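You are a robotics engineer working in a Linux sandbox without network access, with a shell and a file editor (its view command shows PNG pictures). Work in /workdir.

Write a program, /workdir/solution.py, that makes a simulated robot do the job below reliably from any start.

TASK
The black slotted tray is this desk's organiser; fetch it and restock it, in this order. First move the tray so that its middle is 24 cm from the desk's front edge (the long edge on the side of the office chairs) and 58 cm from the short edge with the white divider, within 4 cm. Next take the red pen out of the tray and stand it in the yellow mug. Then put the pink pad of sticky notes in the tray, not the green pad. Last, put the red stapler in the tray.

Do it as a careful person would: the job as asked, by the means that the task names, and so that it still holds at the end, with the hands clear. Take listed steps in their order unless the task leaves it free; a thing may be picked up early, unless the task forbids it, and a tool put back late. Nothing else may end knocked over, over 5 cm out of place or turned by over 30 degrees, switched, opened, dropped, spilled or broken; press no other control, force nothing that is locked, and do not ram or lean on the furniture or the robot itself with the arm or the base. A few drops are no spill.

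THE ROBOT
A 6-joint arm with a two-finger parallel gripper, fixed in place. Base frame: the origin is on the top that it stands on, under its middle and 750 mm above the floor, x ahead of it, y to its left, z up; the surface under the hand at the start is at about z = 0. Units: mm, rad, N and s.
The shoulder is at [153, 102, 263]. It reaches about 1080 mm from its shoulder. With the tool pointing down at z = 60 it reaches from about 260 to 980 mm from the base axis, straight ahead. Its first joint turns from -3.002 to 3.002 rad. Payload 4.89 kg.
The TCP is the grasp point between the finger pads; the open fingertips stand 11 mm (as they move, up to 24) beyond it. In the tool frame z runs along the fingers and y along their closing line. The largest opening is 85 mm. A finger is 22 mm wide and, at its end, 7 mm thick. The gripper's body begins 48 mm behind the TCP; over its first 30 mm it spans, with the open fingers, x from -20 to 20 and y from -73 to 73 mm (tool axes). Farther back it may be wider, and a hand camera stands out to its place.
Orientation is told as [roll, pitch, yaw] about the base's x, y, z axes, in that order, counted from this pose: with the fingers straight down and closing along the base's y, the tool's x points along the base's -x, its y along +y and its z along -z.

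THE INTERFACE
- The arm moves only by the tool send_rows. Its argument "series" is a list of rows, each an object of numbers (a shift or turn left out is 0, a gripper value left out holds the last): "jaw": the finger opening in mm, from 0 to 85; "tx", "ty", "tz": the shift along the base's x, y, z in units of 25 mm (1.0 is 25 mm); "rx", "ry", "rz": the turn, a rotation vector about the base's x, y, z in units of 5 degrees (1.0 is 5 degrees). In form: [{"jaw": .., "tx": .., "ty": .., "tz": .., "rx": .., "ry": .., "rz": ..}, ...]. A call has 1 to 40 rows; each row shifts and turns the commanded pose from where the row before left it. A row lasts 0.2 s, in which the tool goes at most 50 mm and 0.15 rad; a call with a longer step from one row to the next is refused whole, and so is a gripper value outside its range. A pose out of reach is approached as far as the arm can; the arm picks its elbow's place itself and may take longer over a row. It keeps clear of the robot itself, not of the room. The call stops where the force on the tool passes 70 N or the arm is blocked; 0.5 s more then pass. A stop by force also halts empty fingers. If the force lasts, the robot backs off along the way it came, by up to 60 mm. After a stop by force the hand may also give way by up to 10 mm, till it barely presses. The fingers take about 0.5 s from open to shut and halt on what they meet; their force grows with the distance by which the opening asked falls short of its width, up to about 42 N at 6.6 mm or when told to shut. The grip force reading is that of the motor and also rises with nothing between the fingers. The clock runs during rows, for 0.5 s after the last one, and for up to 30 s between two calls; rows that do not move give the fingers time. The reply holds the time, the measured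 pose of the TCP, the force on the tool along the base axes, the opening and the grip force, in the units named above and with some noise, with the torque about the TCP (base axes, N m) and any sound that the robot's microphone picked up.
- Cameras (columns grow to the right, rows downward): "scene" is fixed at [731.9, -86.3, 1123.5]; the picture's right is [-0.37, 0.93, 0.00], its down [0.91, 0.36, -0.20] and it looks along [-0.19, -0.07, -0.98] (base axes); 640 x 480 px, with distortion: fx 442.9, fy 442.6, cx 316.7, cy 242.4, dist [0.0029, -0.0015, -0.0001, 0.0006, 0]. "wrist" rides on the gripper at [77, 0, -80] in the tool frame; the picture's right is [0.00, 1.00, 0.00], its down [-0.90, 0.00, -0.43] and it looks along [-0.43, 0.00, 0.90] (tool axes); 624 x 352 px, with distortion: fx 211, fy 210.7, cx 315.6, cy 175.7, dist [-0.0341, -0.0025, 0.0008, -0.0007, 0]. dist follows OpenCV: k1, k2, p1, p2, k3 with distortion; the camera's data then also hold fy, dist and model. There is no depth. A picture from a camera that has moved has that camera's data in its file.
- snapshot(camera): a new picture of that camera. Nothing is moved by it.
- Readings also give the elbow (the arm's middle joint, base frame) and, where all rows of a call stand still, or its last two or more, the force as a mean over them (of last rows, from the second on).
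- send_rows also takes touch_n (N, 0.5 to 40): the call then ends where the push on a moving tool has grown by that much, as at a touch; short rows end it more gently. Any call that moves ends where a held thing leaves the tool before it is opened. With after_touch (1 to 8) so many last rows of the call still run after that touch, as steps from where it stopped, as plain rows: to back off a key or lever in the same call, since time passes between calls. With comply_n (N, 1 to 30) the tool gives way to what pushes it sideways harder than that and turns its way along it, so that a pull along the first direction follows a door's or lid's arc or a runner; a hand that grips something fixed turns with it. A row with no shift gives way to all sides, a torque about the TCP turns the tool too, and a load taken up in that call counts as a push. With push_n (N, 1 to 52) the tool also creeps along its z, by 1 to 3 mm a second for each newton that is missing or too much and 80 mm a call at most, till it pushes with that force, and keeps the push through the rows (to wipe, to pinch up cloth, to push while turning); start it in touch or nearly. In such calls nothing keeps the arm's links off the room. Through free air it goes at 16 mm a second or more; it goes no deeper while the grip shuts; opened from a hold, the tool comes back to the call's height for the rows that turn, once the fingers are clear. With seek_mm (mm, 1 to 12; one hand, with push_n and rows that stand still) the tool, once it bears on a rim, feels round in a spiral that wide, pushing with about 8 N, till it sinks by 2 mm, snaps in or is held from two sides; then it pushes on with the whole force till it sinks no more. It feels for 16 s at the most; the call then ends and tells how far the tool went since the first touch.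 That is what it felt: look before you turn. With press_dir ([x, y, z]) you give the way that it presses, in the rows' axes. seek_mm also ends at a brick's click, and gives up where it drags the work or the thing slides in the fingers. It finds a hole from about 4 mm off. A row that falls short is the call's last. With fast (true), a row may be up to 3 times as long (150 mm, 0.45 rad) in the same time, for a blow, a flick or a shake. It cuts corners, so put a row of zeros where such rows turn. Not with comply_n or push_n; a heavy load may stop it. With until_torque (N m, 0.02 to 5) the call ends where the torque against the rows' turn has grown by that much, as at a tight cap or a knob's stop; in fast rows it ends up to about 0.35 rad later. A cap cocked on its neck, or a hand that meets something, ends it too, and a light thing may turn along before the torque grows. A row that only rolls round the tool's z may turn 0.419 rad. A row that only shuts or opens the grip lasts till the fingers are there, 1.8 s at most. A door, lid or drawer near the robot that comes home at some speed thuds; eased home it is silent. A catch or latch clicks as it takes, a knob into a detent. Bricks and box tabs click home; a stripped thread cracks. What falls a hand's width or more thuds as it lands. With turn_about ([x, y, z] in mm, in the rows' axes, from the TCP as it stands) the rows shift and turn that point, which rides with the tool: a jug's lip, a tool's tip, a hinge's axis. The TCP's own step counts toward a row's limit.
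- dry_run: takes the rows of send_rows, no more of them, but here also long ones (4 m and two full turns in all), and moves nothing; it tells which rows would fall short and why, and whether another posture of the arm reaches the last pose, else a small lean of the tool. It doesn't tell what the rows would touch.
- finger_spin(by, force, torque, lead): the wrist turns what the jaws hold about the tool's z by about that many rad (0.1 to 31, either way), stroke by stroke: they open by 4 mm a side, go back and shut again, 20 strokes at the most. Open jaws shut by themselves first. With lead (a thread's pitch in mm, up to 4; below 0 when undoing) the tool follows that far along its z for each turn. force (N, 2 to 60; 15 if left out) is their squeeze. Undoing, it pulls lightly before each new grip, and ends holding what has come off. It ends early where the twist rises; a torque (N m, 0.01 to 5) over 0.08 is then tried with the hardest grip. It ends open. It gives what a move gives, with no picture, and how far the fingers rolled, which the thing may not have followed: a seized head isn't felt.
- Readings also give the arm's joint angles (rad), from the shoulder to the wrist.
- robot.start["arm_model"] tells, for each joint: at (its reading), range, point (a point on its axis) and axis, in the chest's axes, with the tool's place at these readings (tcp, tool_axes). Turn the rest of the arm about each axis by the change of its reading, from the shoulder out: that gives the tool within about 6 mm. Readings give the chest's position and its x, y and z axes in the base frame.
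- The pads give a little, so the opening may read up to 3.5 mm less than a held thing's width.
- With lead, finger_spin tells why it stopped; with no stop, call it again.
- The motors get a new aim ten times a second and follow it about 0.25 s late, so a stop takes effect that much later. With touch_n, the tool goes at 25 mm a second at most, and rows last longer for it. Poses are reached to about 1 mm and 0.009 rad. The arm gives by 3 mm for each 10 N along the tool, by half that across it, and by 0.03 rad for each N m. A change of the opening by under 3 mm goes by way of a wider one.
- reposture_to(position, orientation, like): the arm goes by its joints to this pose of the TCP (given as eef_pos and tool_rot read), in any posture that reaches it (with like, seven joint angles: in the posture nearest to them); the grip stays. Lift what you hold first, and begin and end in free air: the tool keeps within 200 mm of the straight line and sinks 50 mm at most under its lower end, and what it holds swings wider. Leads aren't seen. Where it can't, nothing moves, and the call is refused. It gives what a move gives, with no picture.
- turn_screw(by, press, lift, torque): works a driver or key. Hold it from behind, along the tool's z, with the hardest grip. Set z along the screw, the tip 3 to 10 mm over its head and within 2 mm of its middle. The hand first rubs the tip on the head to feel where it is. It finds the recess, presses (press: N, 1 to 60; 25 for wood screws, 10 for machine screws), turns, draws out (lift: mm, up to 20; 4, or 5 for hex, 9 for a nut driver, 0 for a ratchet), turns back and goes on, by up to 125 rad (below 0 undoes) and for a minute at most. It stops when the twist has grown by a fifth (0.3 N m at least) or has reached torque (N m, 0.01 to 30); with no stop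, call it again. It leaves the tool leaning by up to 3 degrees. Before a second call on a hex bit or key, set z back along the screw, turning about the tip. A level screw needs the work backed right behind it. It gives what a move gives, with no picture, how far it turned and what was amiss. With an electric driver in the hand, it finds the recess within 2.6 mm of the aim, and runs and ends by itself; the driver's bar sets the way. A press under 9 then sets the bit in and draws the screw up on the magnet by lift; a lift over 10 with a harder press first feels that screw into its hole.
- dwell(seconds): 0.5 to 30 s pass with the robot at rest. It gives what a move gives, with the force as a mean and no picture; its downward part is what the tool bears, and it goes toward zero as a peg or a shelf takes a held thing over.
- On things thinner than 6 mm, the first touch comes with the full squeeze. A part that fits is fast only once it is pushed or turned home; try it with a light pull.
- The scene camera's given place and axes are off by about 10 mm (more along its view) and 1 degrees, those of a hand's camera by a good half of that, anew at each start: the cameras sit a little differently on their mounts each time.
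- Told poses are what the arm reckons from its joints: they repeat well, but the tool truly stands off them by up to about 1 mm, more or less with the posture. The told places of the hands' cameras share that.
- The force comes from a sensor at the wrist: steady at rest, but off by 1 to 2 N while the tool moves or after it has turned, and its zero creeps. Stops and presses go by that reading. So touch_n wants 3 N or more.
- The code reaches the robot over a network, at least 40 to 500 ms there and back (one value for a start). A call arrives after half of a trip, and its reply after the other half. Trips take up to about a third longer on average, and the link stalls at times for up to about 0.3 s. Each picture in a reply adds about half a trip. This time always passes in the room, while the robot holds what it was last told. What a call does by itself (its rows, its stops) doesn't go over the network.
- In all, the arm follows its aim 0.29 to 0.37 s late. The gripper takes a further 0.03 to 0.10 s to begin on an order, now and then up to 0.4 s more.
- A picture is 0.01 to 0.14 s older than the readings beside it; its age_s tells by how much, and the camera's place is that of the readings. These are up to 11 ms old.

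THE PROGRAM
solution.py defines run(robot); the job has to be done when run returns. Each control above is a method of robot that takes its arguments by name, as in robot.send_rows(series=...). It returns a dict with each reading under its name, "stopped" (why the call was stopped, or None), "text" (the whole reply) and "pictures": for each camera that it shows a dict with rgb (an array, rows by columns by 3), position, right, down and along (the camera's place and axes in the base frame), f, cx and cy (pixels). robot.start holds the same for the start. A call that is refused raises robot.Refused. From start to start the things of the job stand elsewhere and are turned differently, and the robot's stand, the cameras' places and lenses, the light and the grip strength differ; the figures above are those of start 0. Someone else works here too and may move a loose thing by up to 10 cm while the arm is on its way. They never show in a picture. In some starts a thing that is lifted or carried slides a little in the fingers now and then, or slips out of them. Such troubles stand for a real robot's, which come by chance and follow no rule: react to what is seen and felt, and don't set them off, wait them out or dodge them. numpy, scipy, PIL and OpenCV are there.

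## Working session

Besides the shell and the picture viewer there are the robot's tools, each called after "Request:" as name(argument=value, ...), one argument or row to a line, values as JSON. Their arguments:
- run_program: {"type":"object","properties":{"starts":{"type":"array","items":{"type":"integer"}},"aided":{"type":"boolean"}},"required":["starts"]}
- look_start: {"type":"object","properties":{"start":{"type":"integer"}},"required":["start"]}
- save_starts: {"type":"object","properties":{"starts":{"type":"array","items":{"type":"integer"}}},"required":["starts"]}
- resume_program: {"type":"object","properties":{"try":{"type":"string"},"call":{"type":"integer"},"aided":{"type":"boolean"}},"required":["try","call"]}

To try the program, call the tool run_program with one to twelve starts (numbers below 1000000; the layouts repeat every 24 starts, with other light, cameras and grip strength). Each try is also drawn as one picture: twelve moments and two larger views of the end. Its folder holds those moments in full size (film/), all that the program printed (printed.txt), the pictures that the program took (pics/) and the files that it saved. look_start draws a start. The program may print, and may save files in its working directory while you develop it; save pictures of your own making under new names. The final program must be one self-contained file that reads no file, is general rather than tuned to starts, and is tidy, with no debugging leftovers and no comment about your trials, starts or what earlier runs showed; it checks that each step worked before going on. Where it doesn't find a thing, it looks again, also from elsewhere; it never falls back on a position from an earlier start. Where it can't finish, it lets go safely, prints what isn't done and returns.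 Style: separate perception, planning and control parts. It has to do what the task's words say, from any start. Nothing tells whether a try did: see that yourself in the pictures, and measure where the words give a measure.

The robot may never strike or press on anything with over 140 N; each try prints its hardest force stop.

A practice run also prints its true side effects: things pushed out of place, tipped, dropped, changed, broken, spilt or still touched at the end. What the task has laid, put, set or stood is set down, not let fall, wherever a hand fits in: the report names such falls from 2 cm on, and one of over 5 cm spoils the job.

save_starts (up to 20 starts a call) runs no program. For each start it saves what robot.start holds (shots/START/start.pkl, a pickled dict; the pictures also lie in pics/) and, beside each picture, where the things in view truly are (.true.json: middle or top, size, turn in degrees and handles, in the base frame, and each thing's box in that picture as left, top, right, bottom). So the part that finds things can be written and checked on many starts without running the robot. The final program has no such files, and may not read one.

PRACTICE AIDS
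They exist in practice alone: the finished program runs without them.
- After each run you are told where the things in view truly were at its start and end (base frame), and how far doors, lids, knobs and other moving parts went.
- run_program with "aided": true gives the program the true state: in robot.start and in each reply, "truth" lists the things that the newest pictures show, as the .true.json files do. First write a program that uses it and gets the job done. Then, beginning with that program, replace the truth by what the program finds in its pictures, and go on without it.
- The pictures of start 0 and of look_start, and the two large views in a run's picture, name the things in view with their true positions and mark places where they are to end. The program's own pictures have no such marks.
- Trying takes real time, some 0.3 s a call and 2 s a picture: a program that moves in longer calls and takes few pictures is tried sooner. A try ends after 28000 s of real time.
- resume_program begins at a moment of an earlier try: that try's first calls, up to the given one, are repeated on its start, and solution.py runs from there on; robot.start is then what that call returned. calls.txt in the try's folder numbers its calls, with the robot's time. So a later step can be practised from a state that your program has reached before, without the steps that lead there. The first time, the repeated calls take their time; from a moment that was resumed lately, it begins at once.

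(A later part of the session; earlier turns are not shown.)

```bash
cd /workdir && sed -n 1,420p src/b_perception.py
```

```text
# ======================================================================================
# Perception
# ======================================================================================

Sighting = namedtuple("Sighting", "pose match visible distance")
Edges = namedtuple("Edges", "view points normals pixels")

# Origin at the corner of the front edge and the divider's edge; x runs along the front
# edge and y towards the back.
Desk = namedtuple("Desk", "frame depth")


class View:
    """A picture freed of lens distortion, with its camera and its colour maps.

    Colours are taken relative to `white`, the colour of the desk top in this camera.
    """

    def __init__(self, picture, white=None, tool=None, gap=85.0, mount=np.eye(4)):
        rgb = np.asarray(picture["rgb"], np.float32)
        height, width = rgb.shape[:2]
        lens = np.array([[picture["f"], 0, picture["cx"]],
                         [0, picture.get("fy", picture["f"]), picture["cy"]], [0, 0, 1.0]])
        border = np.array([0, 0] if tool is None else [40, 12])
        self.lens = lens.copy()
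        self.lens[:2, 2] += border
        size = tuple(int(n) for n in (width, height) + 2 * border)
        u, v = cv2.initUndistortRectifyMap(lens, np.array(picture.get("dist", np.zeros(5)), float),
                                           None, self.lens, size, cv2.CV_32FC1)
        self.framed = (u > 1) & (u < width - 2) & (v > 1) & (v < height - 2)
        self.told = np.eye(4)
        self.told[:3] = np.array([picture[k] for k in ("right", "down", "along", "position")]).T
        self.tool, self.gap = tool, gap
        self.remount(mount)
        rgb = cv2.GaussianBlur(cv2.remap(rgb, u, v, cv2.INTER_LINEAR), (0, 0), 0.6)
        self.white = desk_colour(rgb[self.valid]) if white is None else white
        self.rgb = rgb / self.white.astype(np.float32)
        r, g, b = cv2.split(self.rgb)
        self.light = (r + g + b) / 3
        self.redness = (r - g) / (r + g + 0.1)
        self.yellowness = (g - b) / (g + b + 0.1)

    def remount(self, mount):
        """Corrects the camera's told pose, and marks what the fingers hide."""
        self.camera = self.told @ mount
        self.valid = self.framed
        if self.tool is not None:
            boxes = finger_boxes(self.gap) + [HAND_BODY[0], [(-20, 20), (-73, 73), (-75, -58)]]
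            hidden = self.draw([corners(box) for box in boxes], self.tool)
            self.valid = self.framed & ~grown(hidden, 4)

    def without(self, region):
        """The same view with a region left out of account."""
        rest = copy.copy(self)
        rest.valid = self.valid & ~region
        return rest

    def project(self, points, camera=None):
        local = to_local(self.camera if camera is None else camera, points)
        flat = local[..., :2] / np.maximum(local[..., 2:], 5.0)
        return flat * np.diag(self.lens)[:2] + self.lens[:2, 2]

    def rays(self, pixels):
        flat = (np.asarray(pixels, float) - self.lens[:2, 2]) / np.diag(self.lens)[:2]
        return flat @ self.camera[:3, :2].T + self.camera[:3, 2]

    def on_level(self, pixels, z):
        """Where the rays of these pixels cross the height z."""
        rays, eye = self.rays(pixels), self.camera[:3, 3]
        return eye + rays * (z - eye[2]) / np.minimum(rays[..., 2:], -1e-3)

    def draw(self, parts, frame):
        """The silhouette of convex parts at a pose."""
        canvas = np.zeros(self.framed.shape, np.uint8)
        for part in parts:
            points = to_world(frame, part)
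            if to_local(self.camera, points)[:, 2].max() > 5:
                hull = cv2.convexHull(np.round(self.project(points) * 8).astype(np.int32))
                cv2.fillConvexPoly(canvas, hull, 1, shift=3)
        return canvas > 0

    def strength(self, colour):
        """A map that is about 1 on this colour and about 0 on the desk."""
        if colour == "black":
            return np.clip(1.5 - 1.6 * self.light, 0, 1)
        source, full = {"pink": (self.redness - self.yellowness, 0.24),
                        "green": (self.yellowness - self.redness, 0.24),
                        "red": (self.redness, 0.36),
                        "yellow": (self.yellowness, 0.5)}[colour]
        return np.clip(source / full, -0.2, 1.2)

    def mask(self, colour):
        light, red, yellow = self.light, self.redness, self.yellowness
        if colour == "black":
            found = light < 0.5
        elif colour == "pink":
            found = (red > 0.07) & (red < 0.27) & (yellow < -0.045) & (light > 0.4)
        elif colour == "green":
            found = (red < -0.06) & (yellow > 0.04) & (light > 0.35)
        elif colour == "red":
            found = (red > 0.16) & (red + 1.3 * np.minimum(yellow, 0) > 0.12) & (yellow < 0.25)
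        else:
            found = (yellow > 0.3) & (red > -0.02) & (red < 0.22) & (light > 0.15)
        return found & self.valid


def desk_colour(pixels):
    """The commonest colour among the bright, greyish pixels."""
    pixels = pixels[::5]
    total = pixels.sum(1)
    bright = pixels[(total > 0.65 * np.percentile(total, 95)) & (pixels.min(1) > 0.22 * total)]
    tint = np.log(bright[:, [0, 2]] / bright[:, [1]])
    votes, reds, blues = np.histogram2d(*tint.T, bins=60, range=[(-0.6, 0.6)] * 2)
    i, j = np.unravel_index(ndimage.gaussian_filter(votes, 1).argmax(), votes.shape)
    near = np.linalg.norm(tint - (reds[i] + 0.01, blues[j] + 0.01), axis=1) < 0.06
    return np.median(bright[near], axis=0)


def grown(mask, pixels):
    return cv2.dilate(mask.astype(np.uint8), np.ones((2 * pixels + 1,) * 2, np.uint8)) > 0


def sample(image, pixels):
    """Values of a map at a two-dimensional array of pixel places; 0 outside it."""
    pixels = np.clip(pixels, -1e4, 1e4).astype(np.float32)
    return cv2.remap(image.astype(np.float32), pixels[..., 0], pixels[..., 1], cv2.INTER_LINEAR)


def level_grid(frame, xs, ys, z=0.0):
    x, y = np.meshgrid(xs, ys)
    return to_world(frame, np.stack([x, y, np.full(x.shape, z)], -1))


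def blobs(mask, least):
    """The pixel places of each patch of a mask, the largest first; small gaps are bridged."""
    labels = cv2.connectedComponents(grown(mask, 2).astype(np.uint8))[1] * mask
    sizes = np.bincount(labels.ravel())[1:]
    return [np.argwhere(labels == k + 1)[:, ::-1]
            for k in np.argsort(-sizes)[:12] if sizes[k] >= least]


def enclosing_rectangle(points):
    """Pose, length and width of the smallest level rectangle round some points."""
    centre, (a, b), angle = cv2.minAreaRect(points[:, :2].astype(np.float32))
    return pose(*centre, yaw=angle if a >= b else angle + 90), max(a, b), min(a, b)


def line_through(points):
    """A level frame whose x axis runs along most of these points."""
    flat = points[:, :2].astype(np.float32)
    dx, dy, x, y = cv2.fitLine(flat, cv2.DIST_HUBER, 0, 0.01, 0.001).ravel()
    return pose(x, y, yaw=np.degrees(np.arctan2(dy, dx)))


def on_desk(desk, points, inset=0.0):
    """Which points lie over the desk top, off the robot's stand and near enough to matter."""
    local = to_local(desk.frame, points)
    flat, (low, high) = np.asarray(points)[..., :2], np.transpose(ROBOT_STAND[:2])
    return ((local[..., 0] > inset) & (local[..., 1] > inset) & (local[..., 1] < desk.depth - inset)
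            & ((flat < low) | (flat > high)).any(-1) & (np.linalg.norm(flat, axis=-1) < 1300))


# ---- Fitting outlines -----------------------------------------------------------------

def find_edges(view, shape, frame, reach):
    """Pairs points of the shape's outline with the colour edges within `reach` pixels."""
    points, normals = [], []
    for part in shape.outline:
        flat = view.project(to_world(frame, part))
        hull = cv2.convexHull(flat.astype(np.float32), returnPoints=False).ravel()
        for i, j in zip(hull, np.roll(hull, -1)):
            side = flat[j] - flat[i]
            length = np.linalg.norm(side)
            if length > 0.5:
                count = int(np.clip(length / 3, 1, 40))
                share = (np.arange(count)[:, None] + 0.5) / count
                normal = np.array([side[1], -side[0]]) / length
                normal *= np.copysign(1, normal @ (flat[i] - flat.mean(0)))
                points.append(part[i] + share * (part[j] - part[i]))
                normals.append(np.tile(normal, (count, 1)))
    points, normals = np.concatenate(points), np.concatenate(normals)
    start = view.project(to_world(frame, points))
    steps = np.arange(-reach - 2, reach + 2.1, 0.5)
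    lines = start[:, None] + steps[:, None] * normals[:, None]
    fall = -2 * ndimage.gaussian_filter1d(sample(view.strength(shape.colour), lines), 1.6, order=1)
    fall *= ndimage.minimum_filter1d(sample(view.valid, lines), 9) > 0.99
    best = (fall * (1 - 0.4 * np.abs(steps) / reach))[:, 4:-4].argmax(1) + 4
    before, peak, after = (fall[np.arange(len(best)), best + k] for k in (-1, 0, 1))
    finer = np.clip(0.5 * (after - before) / np.maximum(2 * peak - before - after, 1e-6), -1, 1)
    outer = sample(view.draw(shape.outline, frame), (start + 2.5 * normals)[None])[0] < 0.5
    keep = outer & (np.minimum(before, after) > 0.05)
    pixels = start + (steps[best] + 0.5 * finer)[:, None] * normals
    return Edges(view, points[keep], normals[keep], pixels[keep])


def edge_errors(edges, frame, camera=None):
    seen = edges.view.project(to_world(frame, edges.points), camera)
    return ((edges.pixels - seen) * edges.normals).sum(1)


def slid(frame, change):
    """A pose shifted along the level and turned about the upright through its origin."""
    moved = pose(yaw=change[2]) @ frame
    moved[:3, 3] = frame[:3, 3] + (change[0], change[1], 0.0)
    return moved


def fit(view, shape, frame, reaches=(14, 7, 3)):
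    """Slides a shape on its level until its outline lies on the picture's edges."""
    for reach in reaches:
        edges = find_edges(view, shape, frame, reach)
        if len(edges.points) < 8:
            break

        def errors(change):
            misses = (edge_errors(edges, slid(frame, change)) - change[3]) * 4 / reach
            softened = np.sign(misses) * np.sqrt(np.log1p(misses ** 2)) * reach / 4
            return np.r_[softened, change * (0.25, 0.25, 0.25, 4.0)]

        frame = slid(frame, least_squares(errors, np.zeros(4), max_nfev=15).x)
    return frame


def mug_mouth(view, mug):
    cup = SHAPES["mug"].outline[0]
    return view.draw([cup[cup[:, 2] == MUG_HEIGHT] * (0.97, 0.97, 1)], mug)


def coloured_part(view, shape, frame):
    """Where a shape at this pose shows its colour; the mug is white inside."""
    drawn = view.draw(shape.outline, frame)
    return drawn & ~mug_mouth(view, frame) if shape is SHAPES["mug"] else drawn


def judge(view, shape, frame):
    """How well a shape at this pose agrees with the picture, and how much of it shows."""
    drawn = coloured_part(view, shape, frame)
    shown = drawn & view.valid
    probes = view.project(to_world(frame, np.concatenate(shape.outline)))
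    framed = sample(view.framed, probes[None]).mean()
    found = view.mask(shape.colour) & grown(drawn, 3 + int(0.1 * np.sqrt(drawn.sum())))
    match = (shown & found).sum() / max((shown | found).sum(), 1)
    return Sighting(frame, match, framed * shown.sum() / max(drawn.sum(), 1),
                    np.linalg.norm(frame[:3, 3] - view.camera[:3, 3]))


def calibrate(sightings):
    """The error of the hand camera's mount, from pads that were seen from several sides.

    `sightings` maps a pad's name to its (view, pose) pairs. Gives the correction and the
    error that is left, in pixels.
    """
    frames = {name: seen[-1][1] for name, seen in sightings.items()}
    spread = np.array([6, 6, 6, 0.7, 0.7, 0.7, 0.5])

    def frame_of(name, values):
        k = 7 + 3 * list(frames).index(name)
        return slid(frames[name], values[k:k + 3])

    def errors(values):
        mount = pose(*values[:6])
        return np.concatenate([edge_errors(edges, frame_of(name, values), edges.view.told @ mount)
                               - values[6] for name, edges in pairs] + [values[:7] / spread])

    def squared_up(frame, like):
        return frame @ pose(yaw=90 * round(wrapped(yaw_of(like) - yaw_of(frame)) / 90))

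    values = np.zeros(7 + 3 * len(frames))
    pairs = [(name, find_edges(view, SHAPES[name], squared_up(frame, frames[name]), 4))
             for name, seen in sightings.items() for view, frame in seen]
    values = least_squares(errors, values, loss="soft_l1").x
    values = least_squares(errors, values, loss="cauchy", f_scale=0.7).x
    return pose(*values[:6]), float(np.percentile(np.abs(errors(values)), 85))


# ---- Finding things -------------------------------------------------------------------

def blob_guesses(view, desk, colour, z, lengths, widths):
    """Poses of the patches of a colour that have about the right size."""
    for pixels in blobs(view.mask(colour), 14):
        frame, length, width = enclosing_rectangle(view.on_level(pixels, z))
        if (lengths[0] < length < lengths[1] and widths[0] < width < widths[1]
                and on_desk(desk, frame[:3, 3], -40)):
            yield frame


def pad_guesses(view, desk, shape):
    return list(blob_guesses(view, desk, shape.colour, PAD_HEIGHT, (50, 125), (35, 105)))


def stapler_guesses(view, desk, shape):
    return [frame @ pose(yaw=turn) for turn in (0, 180)
            for frame in blob_guesses(view, desk, shape.colour, 42, (80, 210), (22, 90))]


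def pen_guesses(view, desk, shape):
    """Red patches that are mostly one thin line; a reflection may cling to it."""
    guesses = []
    for pixels in blobs(view.mask(shape.colour), 14):
        points = view.on_level(pixels, 8)
        frame = line_through(points)
        core = points[np.abs(to_local(frame, points)[:, 1]) < 8]
        if len(core) > 0.7 * len(points) and on_desk(desk, frame[:3, 3], -40):
            first, last = np.percentile(to_local(frame, core)[:, 0], (1, 99))
            if 45 < last - first < 115:
                guesses.append(frame @ pose(x=(first + last) / 2 - np.mean(PEN_BARREL)))
    return guesses


def black_pen_guesses(view, desk, shape):
    return list(blob_guesses(view, desk, shape.colour, 5, (95, 165), (3, 25)))


def mug_guesses(view, desk, shape):
    """Slides the cup's outer wall over each large yellow patch until it covers the most."""
    yellow, guesses = view.mask(shape.colour), []
    evidence = np.pad((2.0 * yellow - 1) * view.valid, 40).astype(np.float32)
    for pixels in blobs(yellow, 40)[:2]:
        place = view.on_level(pixels.mean(0), 30.0)
        for _ in range(4 * int(on_desk(desk, place))):
            wall = coloured_part(view, shape, pose(*place[:2]))
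            x, y, w, h = cv2.boundingRect(wall.astype(np.uint8))
            if wall.any():
                score = cv2.matchTemplate(evidence[y:y + h + 80, x:x + w + 80],
                                          wall[y:y + h, x:x + w].astype(np.float32), cv2.TM_CCORR)
                middle = view.project((place[0], place[1], MUG_HEIGHT * 0.7))
                place = view.on_level(middle + cv2.minMaxLoc(score)[3] - 40, MUG_HEIGHT * 0.7)
        if on_desk(desk, place):
            guesses.append(pose(*place[:2]))
    return guesses


def tray_guesses(view, desk, shape):
    """Where a dark rectangle of the tray's size shows with bright desk round it."""
    grid = level_grid(desk.frame, np.arange(0, 1400, 6.0), np.arange(0, desk.depth, 6.0), 35.0)
    pixels = view.project(grid)
    dark = sample(np.where(view.light < 0.6, 1.0, -1.0) * view.valid, pixels) * on_desk(desk, grid)
    y, x = 6.0 * np.mgrid[-45:46, -45:46]
    best = (0.3, None)
    for yaw in range(0, 180, 6):
        c, s = np.cos(np.radians(yaw)), np.sin(np.radians(yaw))
        beyond = np.maximum(np.abs(x * c + y * s) - TRAY_HALF_LENGTH,
                            np.abs(y * c - x * s) - TRAY_HALF_WIDTH)
        inner, rim, outer = beyond < 0, (beyond < 5) & (beyond > -25), (beyond > 15) & (beyond < 45)
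        kernel = (inner / inner.sum() + rim / rim.sum() - outer / outer.sum()) / 3
        score = cv2.filter2D(dark, -1, kernel.astype(np.float32), borderType=cv2.BORDER_CONSTANT)
        at = np.unravel_index(score.argmax(), score.shape)
        if score[at] > best[0]:
            best = (score[at], pose(*grid[at][:2], yaw=yaw_of(desk.frame) + yaw))
    return [] if best[1] is None else [best[1], best[1] @ pose(yaw=180)]


GUESSES = {"tray": tray_guesses, "pink pad": pad_guesses, "green pad": pad_guesses,
           "mug": mug_guesses, "stapler": stapler_guesses, "pen": pen_guesses,
           "black pen": black_pen_guesses}


def turned_to_handle(view, mug):
    """The mug's sighting, turned so that x points to the handle; partial if that is hidden."""
    beside = view.valid & ~grown(view.draw(SHAPES["mug"].outline, mug.pose), 1)
    evidence = np.where(view.mask("yellow"), 1.0, -0.6) * beside
    handle = [(40 + 32 * np.cos(t), y, 53 + 28 * np.sin(t))
              for t in np.radians(np.linspace(-80, 80, 17)) for y in (-4, 0, 4)]
    turns = [mug.pose @ pose(yaw=yaw) for yaw in range(0, 360, 4)]
    score = sample(evidence, np.array([view.project(to_world(t, handle)) for t in turns])).mean(1)
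    score = ndimage.gaussian_filter1d(score, 1.5, mode="wrap")
    return mug._replace(pose=turns[int(score.argmax())],
                        visible=mug.visible if score.max() > 0.12 else min(mug.visible, 0.6))


def turned_to_tip(view, pen):
    """The pen's pose, turned end for end if its grip and tip show at the other end."""
    def evidence(frame):
        along = np.arange(PEN_BARREL[1] + 14, PEN_LENGTH / 2 - 2, 1.0)
        strip = level_grid(frame, along, np.arange(-9, 9.1, 1.5), PEN_RADIUS)
        light = np.log(sample(view.light, view.project(strip)) + 0.05)
        seen = sample(view.valid, view.project(strip)).min(0) > 0.99
        ridge = np.abs(light[3:-3] - (light[0] + light[-1]) / 2).mean(0)
        ridge -= np.abs(light[0] - light[-1]) / 2
        return ridge[seen].mean() if seen.sum() > 8 else 0.06

    other = pen @ pose(x=sum(PEN_BARREL), yaw=180)
    return max((pen, other), key=evidence)


def in_tray(tray, place, inset=0.0):
    x, y, _ = np.moveaxis(to_local(tray, place), -1, 0)
    return (np.abs(x) < TRAY_HALF_LENGTH - inset) & (np.abs(y) < TRAY_HALF_WIDTH - inset)


def find(view, desk, name, tray=None, visible=0.5):
    """The best sighting of a thing that rests on the desk or in the tray, or None."""
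    shape, sightings = SHAPES[name], []
    for guess in GUESSES[name](view, desk, shape):
        if tray is not None and name != "tray" and in_tray(tray, guess[:3, 3]):
            guess = shifted(guess, TRAY_FLOOR * UP)
        sightings.append(judge(view, shape, fit(view, shape, guess)))
    least = 0.45 if name in ("pen", "black pen", "mug") else 0.6
    best = max((s for s in sightings if s.match > least and s.visible > visible),
               key=lambda s: s.match, default=None)
    if best and name == "mug":
        best = turned_to_handle(view, best)
    if best and name == "pen":
        best = best._replace(pose=turned_to_tip(view, best.pose))
    return best


def confirm(view, name, frame):
    """The refined sighting of a thing close by, or None if it isn't where it was."""
    seen = judge(view, SHAPES[name], fit(view, SHAPES[name], frame, (10, 4)))
    ends = np.concatenate(SHAPES[name].outline)
    moved = np.linalg.norm(to_world(seen.pose, ends) - to_world(frame, ends), axis=1).max()
    return seen if seen.match > 0.6 and moved < 11 else None


def pen_shows_in_mug(view, mug):
    red = view.mask("red") & mug_mouth(view, mug)
    pixel = np.linalg.norm(to_world(mug, MUG_HEIGHT * UP) - view.camera[:3, 3]) / view.lens[0, 0]
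```

```bash
cd /workdir && sed -n 420,580p src/b_perception.py
```

```text
    pixel = np.linalg.norm(to_world(mug, MUG_HEIGHT * UP) - view.camera[:3, 3]) / view.lens[0, 0]
    return red.sum() * pixel ** 2 > 80


def pen_in_hand(view, held):
    """The pen's pose in the tool frame, from where its barrel's ends show, or None.

    Between the fingers it can only slide lengthwise and pivot about the grip.
    """
    along = np.arange(-130, 130, 0.5)
    strip = view.project(level_grid(view.tool @ held, along, np.arange(-6, 6.1, 1.0), PEN_RADIUS))
    red = (sample(view.redness, strip) > 0.2).sum(0) >= 3
    runs, count = ndimage.label(ndimage.binary_closing(red, np.ones(21)))
    if count == 0:
        return None
    run = np.flatnonzero(runs == np.bincount(runs)[1:].argmax() + 1)
    ends = strip[len(strip) // 2, run[[0, -1]]]
    grip = pose(0, 0, fingertip(2 * PEN_RADIUS) - PEN_RADIUS)

    def slipped(change):
        return grip @ pose(pitch=change[1]) @ np.linalg.inv(grip) @ held @ pose(x=change[0])

    def errors(change):
        barrel = to_world(view.tool @ slipped(change), [(x, 0, PEN_RADIUS) for x in PEN_BARREL])
        return np.r_[(view.project(barrel) - ends)[:, 1], change * (0.1, 0.2)]

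    result = least_squares(errors, np.zeros(2))
    return slipped(result.x) if np.abs(result.x).max() < 35 else None


# ---- Measuring the desk ---------------------------------------------------------------

def floor_edge_points(view):
    """Level points where the bright top ends above the dark floor, with inward normals."""
    ticks = np.arange(-1300, 1300, 4.0)
    grid = level_grid(np.eye(4), ticks, ticks)
    pixels = view.project(grid)
    light, valid = sample(view.light, pixels), sample(view.valid, pixels) > 0.99
    valid &= np.linalg.norm(grid - view.camera[:3, 3], axis=-1) < 4.2 * view.lens[0, 0]
    smooth = cv2.GaussianBlur(light, (0, 0), 1.5)
    edge = cv2.Canny(np.clip(smooth * 200, 0, 255).astype(np.uint8), 40, 80, L2gradient=True)
    at = np.argwhere((edge > 0) & ~grown(~valid, 4))
    if len(at) == 0:
        return np.zeros((0, 2)), np.zeros((0, 2))
    slope = np.stack([cv2.Sobel(smooth, -1, 1 - k, k)[tuple(at.T)] for k in (0, 1)], -1)
    normals = slope / np.linalg.norm(slope, axis=1, keepdims=True)
    across = at[:, None, ::-1] + np.array([5, -5, -15, -25])[:, None] * normals[:, None]
    values = sample(np.where(valid, light, 0.0), across)
    keep = (values[:, 0] > 0.5) & (values[:, 1:].max(1) < 0.48 * values[:, 0])
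    return grid[tuple(at[keep].T)][:, :2], normals[keep]


def find_front_edge(views):
    """A frame on the desk's front edge, abreast of the robot's base, or None.

    The front edge is the longest straight drop to the floor that passes by the robot.
    """
    points, normals = (np.concatenate(x) for x in zip(*map(floor_edge_points, views)))
    best = np.zeros(len(points), bool)
    for angle in np.radians(np.arange(0, 360, 1.0)):
        inward = np.array([np.cos(angle), np.sin(angle)])
        offsets = points @ inward
        facing = (normals @ inward > 0.97) & (offsets < 100) & (offsets > -450)
        if facing.sum() > best.sum():
            votes, bins = np.histogram(offsets[facing], np.arange(-460, 110, 4.0))
            middle = bins[ndimage.uniform_filter1d(votes * 4, 4).argmax()]
            best = max(best, facing & (np.abs(offsets - middle) < 10), key=np.sum)
    if best.sum() < 70:
        return None
    edge = line_through(points[best])
    if edge[:2, 1] @ normals[best].mean(0) < 0:
        edge = edge @ pose(yaw=180)
    return edge @ pose(x=to_local(edge, np.zeros(3))[0])


def step_profile(view, grid):
    """For each column of a level grid, how sharply the brightness steps there."""
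    pixels = view.project(grid)
    blue = np.log(sample(view.rgb[..., 2] + view.light, pixels) + 0.1)
    valid = ndimage.minimum_filter1d(sample(view.valid, pixels), 25, axis=1) > 0.99
    fine, broad = (ndimage.gaussian_filter1d(blue, width, axis=1, order=1) for width in (2, 8))
    steps = np.ma.median(np.ma.array(fine - broad, mask=~valid), axis=0).filled(0.0)
    return np.abs(steps) * (valid.mean(0) > 0.3)


def find_step(views, frame, xs, ys):
    """The x of the sharpest straight step along y on which the views agree, or None."""
    profiles = np.array([step_profile(view, level_grid(frame, xs, ys)) for view in views])
    agreed = np.sort(ndimage.maximum_filter1d(profiles, 11, axis=1), axis=0)[-2]
    total = profiles.sum(0) * agreed
    best = int(total.argmax())
    return xs[best] if agreed[best] > 0.003 else None


def find_depth(views, front):
    """How far behind the front edge the white top ends."""
    ys = np.arange(300, 1300, 3.0)
    grid = level_grid(front, np.arange(0, 1200, 10.0), ys)
    white = seen = 0
    for view in views:
        plain = (view.light > 0.55) & (np.abs(view.yellowness) + np.abs(view.redness) < 0.1)
        white += sample(plain & view.valid, view.project(grid)).sum(1)
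        seen += sample(view.valid, view.project(grid)).sum(1)
    return float(ys[np.cumsum(white - 0.3 * seen).argmax()])


def measure_desk(views):
    """The desk's frame and depth from views that show its edges, or None."""
    front = find_front_edge(views)
    if front is None:
        return None
    side = find_step(views, front, np.arange(-450, 0, 1.0), np.arange(380, 800, 6.0))
    return None if side is None else Desk(front @ pose(x=side), find_depth(views, front))


class World:
    """What is known of the desk and of the things on it."""

    def __init__(self, desk):
        self.desk = desk
        self.seen = {}
        self.pen_in_mug = False

    def __getitem__(self, name):
        return self.seen[name].pose

    def get(self, name):
        return self[name] if name in self.seen else None

    def expect(self, name, frame):
        """Notes where a thing should be, until it is seen again."""
        self.seen[name] = Sighting(frame, 0.0, 0.0, np.inf)

    def find(self, view, name, visible=0.5):
        if name == "pen" and "stapler" in self.seen:
            view = view.without(grown(view.draw(SHAPES["stapler"].outline, self["stapler"]), 4))
        return find(view, self.desk, name, self.get("tray"), visible)

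    def notice(self, view, names):
        """Takes in those things that show clearly, if they are nearer than before or moved."""
        for name in names:
            new, old = self.find(view, name, 0.85), self.seen.get(name)
            if new and (old is None or new.distance < old.distance or new.match > 0.7
                        and apart(new.pose, old.pose) > 5 + 0.04 * new.distance):
                self.seen[name] = new

    def room(self):
        """The divider, the partition behind the desk and the robot's stand."""
        frame, depth = self.desk
        return [(frame, [(-60, 0), (100, depth), (0, 300)]),
                (frame, [(-500, 2000), (depth, depth + 100), (0, 900)]), (np.eye(4), ROBOT_STAND)]

    def obstacles(self, *without):
        """The room and the things, as (pose, box) pairs."""
        found = [(seen.pose, box) for name, seen in self.seen.items() if name not in without
                 for box in SHAPES[name].boxes]
        if self.pen_in_mug and "mug" in self.seen:
            found.append((self["mug"], [(-60, 60), (-60, 60), (MUG_HEIGHT, 150)]))
        return found + self.room()
```

```bash
cd /workdir && cat src/c_planning.py
```

```text
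# ======================================================================================
# Planning
# ======================================================================================

# `held` is the thing's pose in the tool frame; `hover` is where the hand looks at it from.
Grip = namedtuple("Grip", "tool hover held opening width")

# The hand's poses on the way into the mug: it arrives with the pen level, tilts to look at
# the mug, rises, turns the pen upright above the mug and sinks till the pen rests.
PenDrop = namedtuple("PenDrop", "heading level ready high above rest")

# How to grip each thing: the opening before and the width in the grip, the height of the
# fingertips over what it rests on, and whether that height is felt for.
GripStyle = namedtuple("GripStyle", "opening width tip_height feel")
GRIP_STYLES = {"tray": GripStyle(34.0, TRAY_WALL, 27.0, False),
               "pen": GripStyle(30.0, 2 * PEN_RADIUS, 0.5, True),
               "pink pad": GripStyle(85.0, PAD_SIDE, 0.7, True),
               "stapler": GripStyle(62.0, STAPLER_WIDTH, 2.5, False)}

TRAVEL_HEIGHT = 165.0
CARRY_HEIGHTS = (14, 23, 34, 80, 115, TRAVEL_HEIGHT)
PEN_LEAN = 14.0


class Kinematics:
    """Closed-form inverse kinematics for the elbow-up posture in which the arm starts."""

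    def __init__(self, start):
        model = start["arm_model"]
        point, axis = np.array(model["point"]), np.array(model["axis"])
        self.pivot = point[0] + start["chest position"]
        self.upper = np.linalg.norm(np.cross(point[3] - point[1], axis[1]))
        self.fore = np.linalg.norm(np.cross(point[4] - point[3], axis[1]))
        self.offset = (point[6] - point[0]) @ axis[1]
        self.wrist = abs((point[6] - point[5]) @ axis[5])
        self.hand = abs((model["tcp"] - point[5]) @ axis[6])
        self.limits = np.degrees(np.delete(model["range"], 2, axis=0)) + (4, -4)
        self.limits[2] += (7, 2)

    def bearing(self, place):
        return np.degrees(np.arctan2(place[1] - self.pivot[1], place[0] - self.pivot[0]))

    def solve(self, tool):
        """The joint angles and the centres of the joints' housings, or None if out of reach."""
        centre = tool[:3, 3] - self.hand * tool[:3, 2] - self.pivot
        radius = np.hypot(*centre[:2])
        if radius < self.offset + 60:
            return None
        turn = np.arctan2(centre[1], centre[0]) - np.arcsin(self.offset / radius)
        out = np.array([np.cos(turn), np.sin(turn), 0.0])
        side = np.array([-out[1], out[0], 0.0])
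        bend = np.cross(side, tool[:3, 2])
        if np.linalg.norm(bend) < 0.35:
            return None
        bend /= np.linalg.norm(bend)
        knuckle = centre + self.wrist * bend
        r, z = knuckle @ out, knuckle[2]
        cosine = (r * r + z * z - self.upper ** 2 - self.fore ** 2) / (2 * self.upper * self.fore)
        if abs(cosine) > 1:
            return None
        elbow = np.arccos(cosine)
        lift = np.arctan2(r, z) - np.arctan2(self.fore * np.sin(elbow), self.upper + self.fore * cosine)
        joints = np.degrees([turn, lift, elbow, lift + elbow - np.arctan2(bend[2], -bend @ out),
                             np.arccos(side @ tool[:3, 2]),
                             np.arctan2(-bend @ tool[:3, 1], bend @ tool[:3, 0])])
        if (joints < self.limits[:, 0]).any() or (joints > self.limits[:, 1]).any():
            return None
        housings = [150 * side, knuckle, knuckle - self.offset * side, centre]
        return joints, self.pivot + np.array(housings)

    def heading_and_tilt(self, tool):
        """A tool's turn as a yaw within the last joint's range and a tilt (rotation vector)."""
        axis = np.cross(-UP, tool[:3, 2])
        size = np.linalg.norm(axis)
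        tilt = axis / max(size, 1e-9) * np.arctan2(size, -tool[2, 2])
        yaw = yaw_of(Rotation.from_rotvec(-tilt).as_matrix() @ (tool @ TOOL_DOWN)[:3, :3])
        centre = tool[:3, 3] - self.hand * tool[:3, 2]
        radius = max(np.hypot(*(centre - self.pivot)[:2]), self.offset)
        turn = self.bearing(centre) - np.degrees(np.arcsin(self.offset / radius))
        return turn + wrapped(yaw - turn), tilt

    def glide(self, start, end, step, turn_step=7.5):
        """Poses along a straight move that starts and ends gently, without its start."""
        (yaw0, tilt0), (yaw1, tilt1) = map(self.heading_and_tilt, (start, end))
        shift = end[:3, 3] - start[:3, 3]
        turn = abs(yaw1 - yaw0) + np.degrees(np.linalg.norm(tilt1 - tilt0))
        count = int(np.ceil(1.5 * max(np.linalg.norm(shift) / step, turn / turn_step, 0.1)))
        t = np.arange(1, count + 1)[:, None] / count
        share = t * t * (3 - 2 * t)
        poses = np.tile(np.eye(4), (count, 1, 1))
        poses[:, :3, 3] = start[:3, 3] + share * shift
        poses[:, :3, :3] = (Rotation.from_rotvec(tilt0 + share * (tilt1 - tilt0)) * Rotation.from_euler(
            "z", yaw0 + share * (yaw1 - yaw0), degrees=True)).as_matrix()
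        return list(poses @ TOOL_DOWN)


@lru_cache(maxsize=None)
def hand_points(gap):
    return np.concatenate([surface_points(finger_boxes(gap), 6), surface_points(HAND_BODY, 13)])


@lru_cache(maxsize=None)
def thing_points(name):
    floor = [[(-TRAY_HALF_LENGTH, TRAY_HALF_LENGTH), (-TRAY_HALF_WIDTH, TRAY_HALF_WIDTH), (0, 0)]]
    return surface_points(SHAPES[name].boxes + floor, 14) if name == "tray" else surface_points(
        SHAPES[name].boxes, 7)


def clearance(points, obstacles, enough=40.0):
    """The least distance from the points to the obstacles, up to `enough`."""
    least = enough
    for frame, box in obstacles:
        low, high = np.transpose(box)
        near = to_local(frame, points[points[:, 2] < frame[2, 3] + high[2] + least])
        beyond = np.maximum(low - near, near - high)
        beyond = beyond[(beyond[:, 0] < least) & (beyond[:, 1] < least)]
        if len(beyond):
            least = min(least, np.linalg.norm(np.maximum(beyond, 0), axis=1).min())
        if least == 0:
            break
    return least


def widened(obstacle, by):
    frame, (xs, ys, zs) = obstacle
    return frame, [np.add(xs, (-by, by)), np.add(ys, (-by, by)), zs]


def lowest(tool, points):
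    return to_world(tool, points)[:, 2].min()


def at_height(tool, points, z):
    """The pose shifted up or down so that the lowest of its points is at z."""
    return shifted(tool, (z - lowest(tool, points)) * UP)


def cheapest(options, assess):
    """The best of (cost, ...) options; `assess` gives (further cost, result) or None."""
    best, result = np.inf, None
    for cost, *option in sorted(options, key=lambda option: option[0]):
        if cost >= best:
            break
        assessed = assess(*option)
        if assessed is not None and cost + assessed[0] < best:
            best, result = cost + assessed[0], assessed[1]
    return result


def both_ways(*values):
    return [0] + [sign * value for value in values for sign in (1, -1)]


def grip_options(name):
    """(cost, x, y, yaw, pitch, roll) of possible grips, in the thing's frame."""
    product = itertools.product
    if name == "tray":
        return [(abs(x) / 12, x, side * (TRAY_HALF_WIDTH - 3.5), yaw, 0,
                 -side * TRAY_DRAFT * np.cos(np.radians(yaw)))
                for x, side, yaw in product(both_ways(20, 40), (-1, 1), (0, 180))]
    if name == "pen":
        return [(cost + abs(pitch) / 8 + abs(roll) / 8, x, 0, yaw, pitch, roll)
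                for (cost, x, yaw), pitch, roll in product(
                    ((0, -44, 0), (1.5, -36, 0), (5, 42, 180)), (0, -10, -20, -30, 8),
                    both_ways(10, 20, 30))]
    if name == "pink pad":
        return [(abs(x) / 12 + abs(pitch) / 6, x, 0, yaw, pitch, 0)
                for x, yaw, pitch in product(both_ways(12, 24), range(0, 360, 90),
                                             both_ways(8, 16, 24, 32))]
    return [((x / 18) ** 2 + abs(pitch) / 10 + abs(roll) / 2, x, 0, yaw, pitch, roll)
            for x, yaw, pitch, roll in product(both_ways(10, 20, 30, 40), (0, 180),
                                               both_ways(6, 12, 18, 24, 30, 36), both_ways(3, 6, 10, 15))]


class Planner:
    """Chooses poses and ways that the arm reaches and that keep clear of what is known."""

    def __init__(self, kinematics, world):
        self.kinematics, self.world = kinematics, world

    def strain(self, *tools):
        """How awkward these poses are for the arm; infinite if it can't take one safely."""
        worst = 0.0
        for tool in tools:
            solved = self.kinematics.solve(tool)
            if solved is None or clearance(solved[1], self.world.room(), 80) < 70:
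                return np.inf
            joints = solved[0]
            worst = max(worst, (joints[5] / 130) ** 2 + max(0, 25 - joints[2], joints[2] - 156) / 12)
        return worst

    def way_is_clear(self, waypoints, points, obstacles, margin):
        """Whether the tool's points keep a margin all the way; a few of them are tried first."""
        for cloud in (points[::17], points):
            poses = []
            for start, end in zip(waypoints, waypoints[1:]):
                leg = self.kinematics.glide(start, end, 24, 12)
                swept = np.concatenate([to_world(tool, cloud) for tool in leg])
                if clearance(swept, obstacles, margin) < margin:
                    return False
                poses += leg
        return np.isfinite(self.strain(*poses))

    def raised(self, tool, points, height):
        """The pose lifted to a height, and drawn in if it would be out of reach there."""
        high = at_height(tool, points, max(height, lowest(tool, points)))
        inward = -pose(yaw=self.kinematics.bearing(tool[:3, 3]))[:3, 0]
        drawn_in = (shifted(high, inward * by) for by in (0, 15, 30, 50, 80))
        return next((p for p in drawn_in if np.isfinite(self.strain(p))), high)

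    def travel(self, start, goal, points):
        """Waypoints that lead over the things to a goal in free air."""
        obstacles = self.world.obstacles()
        if (apart(start, goal) < 150 and min(lowest(start, points), lowest(goal, points)) > 70
                and self.way_is_clear([start, goal], points, obstacles, 12)):
            return [goal]
        over = [self.raised(p, points, TRAVEL_HEIGHT) for p in (start, goal)]
        if not self.way_is_clear(over, points, obstacles, 12):
            bearing = self.kinematics.bearing((start[:3, 3] + goal[:3, 3]) / 2)
            over.insert(1, tool_pose(to_world(pose(yaw=bearing), (560, 0, 330)), bearing))
        return over + [goal]

    def viewpoint(self, name, frame, turn=0):
        """A pose from which the hand camera sees a thing clear of the fingers, or None."""
        distance, slant = {"tray": (420, 0), "mug": (300, 32)}.get(name, (270, 8))
        bearing = self.kinematics.bearing(frame[:3, 3])
        if name == "tray":
            headings = [(cost, yaw_of(frame) + turn + by) for cost, by in ((0, 90), (0, -90), (4, 0), (4, 180))]
        else:
            headings = [(abs(by) / 40, bearing + turn + by) for by in both_ways(40, 80, 120)]

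        def assess(heading, slant):
            eye = to_world(pose(*frame[:2, 3], 20, heading, -slant), distance * UP)
            tool = tool_pose(eye, heading, CAMERA_TILT - slant - 11, point=CAMERA_IN_TOOL)
            free = clearance(to_world(tool, hand_points(85)), self.world.obstacles()) > 25
            return (self.strain(tool), tool) if free and lowest(tool, hand_points(85)) > 75 else None

        return cheapest([(cost + more / 10, heading, slant + more)
                         for cost, heading in headings for more in (0, 12, 24, 36)], assess)

    def grip(self, name, frame):
        """The best grip on a thing at this pose, or None."""
        style, obstacles = GRIP_STYLES[name], self.world.obstacles(name)
        tip = (0, 0, fingertip(style.width) - 4)

        def assess(opening, x, y, yaw, pitch, roll):
            def tool_with(roll):
                local = tool_pose((x, y, 0), yaw, pitch, roll, tip)
                return frame @ at_height(local, hand_points(style.width), style.tip_height)

            tool = tool_with(roll)
            hover = tool @ (pose(60, 0, -200) if name == "tray" else pose(z=-105))
            cost = self.strain(tool, hover, shifted(tool, 80 * UP), shifted(tool, -6 * UP))
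            if not np.isfinite(cost):
                return None
            hand = to_world(tool, np.concatenate([hand_points(opening), hand_points(style.width)]))
            room = clearance(np.concatenate([hand + z * UP for z in (-3, 20, 45)]), obstacles, 12)
            body = to_world(tool, surface_points(HAND_BODY, 10))
            if room < 1.5 or clearance(body, [(frame, box) for box in SHAPES[name].boxes]) < 3:
                return None
            if name == "tray":
                cost += to_local(self.world.desk.frame, tool[:3, 3])[1] / 50
            held = np.linalg.inv(tool if name == "tray" else tool_with(0)) @ frame
            return cost + (12 - room) ** 2 / 20, Grip(tool, hover, held, opening, style.width)

        openings = {style.opening: 0, min(style.opening, style.width + 10): 1.5}
        return cheapest([(cost + more, opening, *option) for cost, *option in grip_options(name)
                         for opening, more in openings.items()], assess)

    def tray_mark(self):
        return self.world.desk.frame @ pose(FROM_DIVIDER_EDGE, FROM_FRONT_EDGE)

    def tray_contents(self):
        tray = self.world["tray"]
        return [name for name, seen in self.world.seen.items() if in_tray(tray, seen.pose[:3, 3])]

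    def tray_spot(self, grip, ignoring=()):
        """The pose nearest to the mark where the tray fits, turned a little if need be."""
        obstacles = self.world.obstacles(*self.tray_contents(), *ignoring)
        mark = pose(*self.tray_mark()[:2, 3], yaw=yaw_of(self.world["tray"]))

        def assess(*change):
            spot = slid(mark, change)
            tool = spot @ np.linalg.inv(grip.held)
            room = clearance(to_world(spot, thing_points("tray")), obstacles, 12)
            if room < 7 or clearance(to_world(tool, hand_points(grip.opening)), obstacles) < 5:
                return None
            return ((12 - room) / 2, spot) if np.isfinite(self.strain(tool)) else None

        shifts = [(0, 0)] + [(r * np.cos(t), r * np.sin(t)) for r in (5, 10, 15, 20)
                             for t in np.radians(range(0, 360, 45))]
        return cheapest([((x * x + y * y) / 130 + (turn / 12) ** 2, x, y, turn)
                         for x, y in shifts for turn in both_ways(*range(4, 45, 4))], assess)

    def spot_among(self, name, grip, options):
        """The cheapest of (cost, pose) options where a held thing can be set down and let go."""
        obstacles = self.world.obstacles(name)

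        def assess(spot):
            tool = spot @ np.linalg.inv(grip.held)
            room = clearance(to_world(spot, thing_points(name)), obstacles, 22)
            if room < 7:
                return None
            hand = to_world(tool, hand_points(grip.opening))
            room = min(room, clearance(np.concatenate([hand, hand + 30 * UP]), obstacles, 22))
            return (self.strain(tool) + (22 - room) / 4, spot) if room > 6 else None

        return cheapest(options, assess)

    def spot_in_tray(self, name, grip):
        """The pad goes towards the closed end, the stapler across the open one."""
        tray = self.world["tray"]
        best_x, square = (-70, 90) if name == "pink pad" else (80, 180)
        options = [(abs(x - best_x) / 30 + abs(y) / 30 + ((yaw - 90) % square > 0) + (yaw % 90 > 0),
                    tray @ pose(x, y, TRAY_FLOOR, yaw)) for x in range(-100, 111, 15)
                   for y in both_ways(25, 50, 70) for yaw in range(0, 360, 30)]
        return self.spot_among(name, grip, options)

    def spot_aside(self, name, grip):
        """A free place on the desk, away from the tray and from its mark."""
        desk, here, mark = self.world.desk, self.world[name], self.tray_mark()
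        places = [slid(here, (x, y, 0)) for x in range(-300, 301, 50) for y in range(-300, 301, 50)]
        return self.spot_among(name, grip, [
            (apart(spot, here) / 60, spot) for spot in places if apart(spot, mark) > 300
            and on_desk(desk, spot[:3, 3], 90) and not in_tray(self.world["tray"], spot[:3, 3])])

    def detours(self, start, goal):
        """Ways for the tray from one tool pose to another, the shortest first."""
        middle = shifted(start, (goal[:3, 3] - start[:3, 3]) / 2)
        middle[:3, :3] = goal[:3, :3]
        vias = [shifted(middle, (x, y, 0)) for x in both_ways(60, 120, 180)
                for y in both_ways(60, 120, 180)]
        vias.sort(key=lambda via: apart(via, start) + apart(via, goal))
        return [[]] + [[via] for via in vias]

    def ways_by_open_end(self, start, goal, held):
        """Ways into or out of the tray that go round its walls, the shortest first."""
        tray = self.world["tray"]
        if in_tray(tray, (start @ held)[:3, 3]):
            leaves = not in_tray(tray, (goal @ held)[:3, 3])
            return [way[::-1] for way in self.ways_by_open_end(goal, start, held)] if leaves else [[]]
        x, y, _ = to_local(tray, (start @ held)[:3, 3])

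        def at(tool, x, y):
            return shifted(tool, to_world(tray, (x, y, 0)) - (tool @ held)[:3, 3])

        ways = [[]] + [[at(goal, TRAY_HALF_LENGTH + out, 0)] for out in (60, 110, 160)]
        for side, out in itertools.product((0, 40, 90), (70, 120)):
            lane, gate = y + side * np.sign(y), TRAY_HALF_LENGTH + out
            ways.append([at(start, x, lane), at(start, gate, lane), at(goal, gate, 0)])
        return ways

    def carry(self, name, grip, goal):
        """The lowest clear way for a gripped thing to above a tool pose, as waypoints, or None."""
        start = grip.tool
        if name == "tray":
            obstacles, routes = self.world.obstacles(*self.tray_contents()), self.detours(start, goal)
        else:
            obstacles, routes = self.world.obstacles(name), self.ways_by_open_end(start, goal, grip.held)
        load = to_world(grip.held, thing_points(name))
        points = np.concatenate([hand_points(grip.width), load])
        choices = sorted((height + cost, height, slack) for height in CARRY_HEIGHTS
                         for slack, cost in ((26, 0), (14, 5), (3, 24)))
        for _, height, slack in choices:
            ends = [at_height(p, load, height) for p in (start, goal)]
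            at_ends = np.concatenate([to_world(p, points) for p in ends])
            gaps = np.array([clearance(at_ends, [obstacle], 50) for obstacle in obstacles])
            margin = np.clip(gaps.min() - 1, 4, 9)
            wide = list(map(widened, obstacles, np.clip((gaps - margin - 2) * 0.7, 0, slack)))
            for route in routes:
                way = [ends[0]] + [at_height(p, load, height) for p in route] + [ends[1]]
                if self.way_is_clear(way, points, wide, margin):
                    return way
        return None

    def pen_drop(self, held, heading, turns=(0,)):
        """How to stand a held pen on the mug's floor, leaning to the rim, or None.

        The hand comes from the side that `heading` points to, or from one of `turns` off it.
        """
        mug, obstacles = self.world["mug"], self.world.obstacles("pen")
        head, foot = to_world(held, [(x * PEN_LENGTH / 2, 0, PEN_RADIUS) for x in (-1, 1)])
        upright = np.degrees(np.arctan2(head[0] - foot[0], foot[2] - head[2]))
        hand = hand_points(GRIP_STYLES["pen"].opening)
        loaded = np.concatenate([hand, to_world(held, thing_points("pen"))])

        def assess(heading, lean):
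            side = pose(*mug[:2, 3], yaw=heading)
            ahead = MUG_RADIUS - 15 - (MUG_HEIGHT - MUG_FLOOR) * np.tan(np.radians(lean))
            rest = side @ tool_pose((ahead, 0, MUG_FLOOR), pitch=upright - lean, point=foot)
            above = shifted(rest, (MUG_HEIGHT + 15) * UP)
            room = clearance(to_world(rest, hand), obstacles, 10)
            for height in (30, 80, 120) if room > 3 else ():
                level, ready = (at_height(side @ tool_pose((135, 0, 0), pitch=pitch), loaded, height)
                                for pitch in (0, 50))
                high = at_height(ready, loaded, max(height, MUG_HEIGHT + 5))
                cost = self.strain(level, ready, above, rest) + (10 - room) / 3 + height / 40
                if np.isfinite(cost) and self.way_is_clear([level, ready, high, above], loaded,
                                                           obstacles, 8):
                    return cost, PenDrop(heading, level, ready, high, above, rest)
            return None

        return cheapest([(abs(turn) / 40 + abs(more) / 3, heading + turn, PEN_LEAN + more)
                         for turn in turns for more in both_ways(4, 8)], assess)
```

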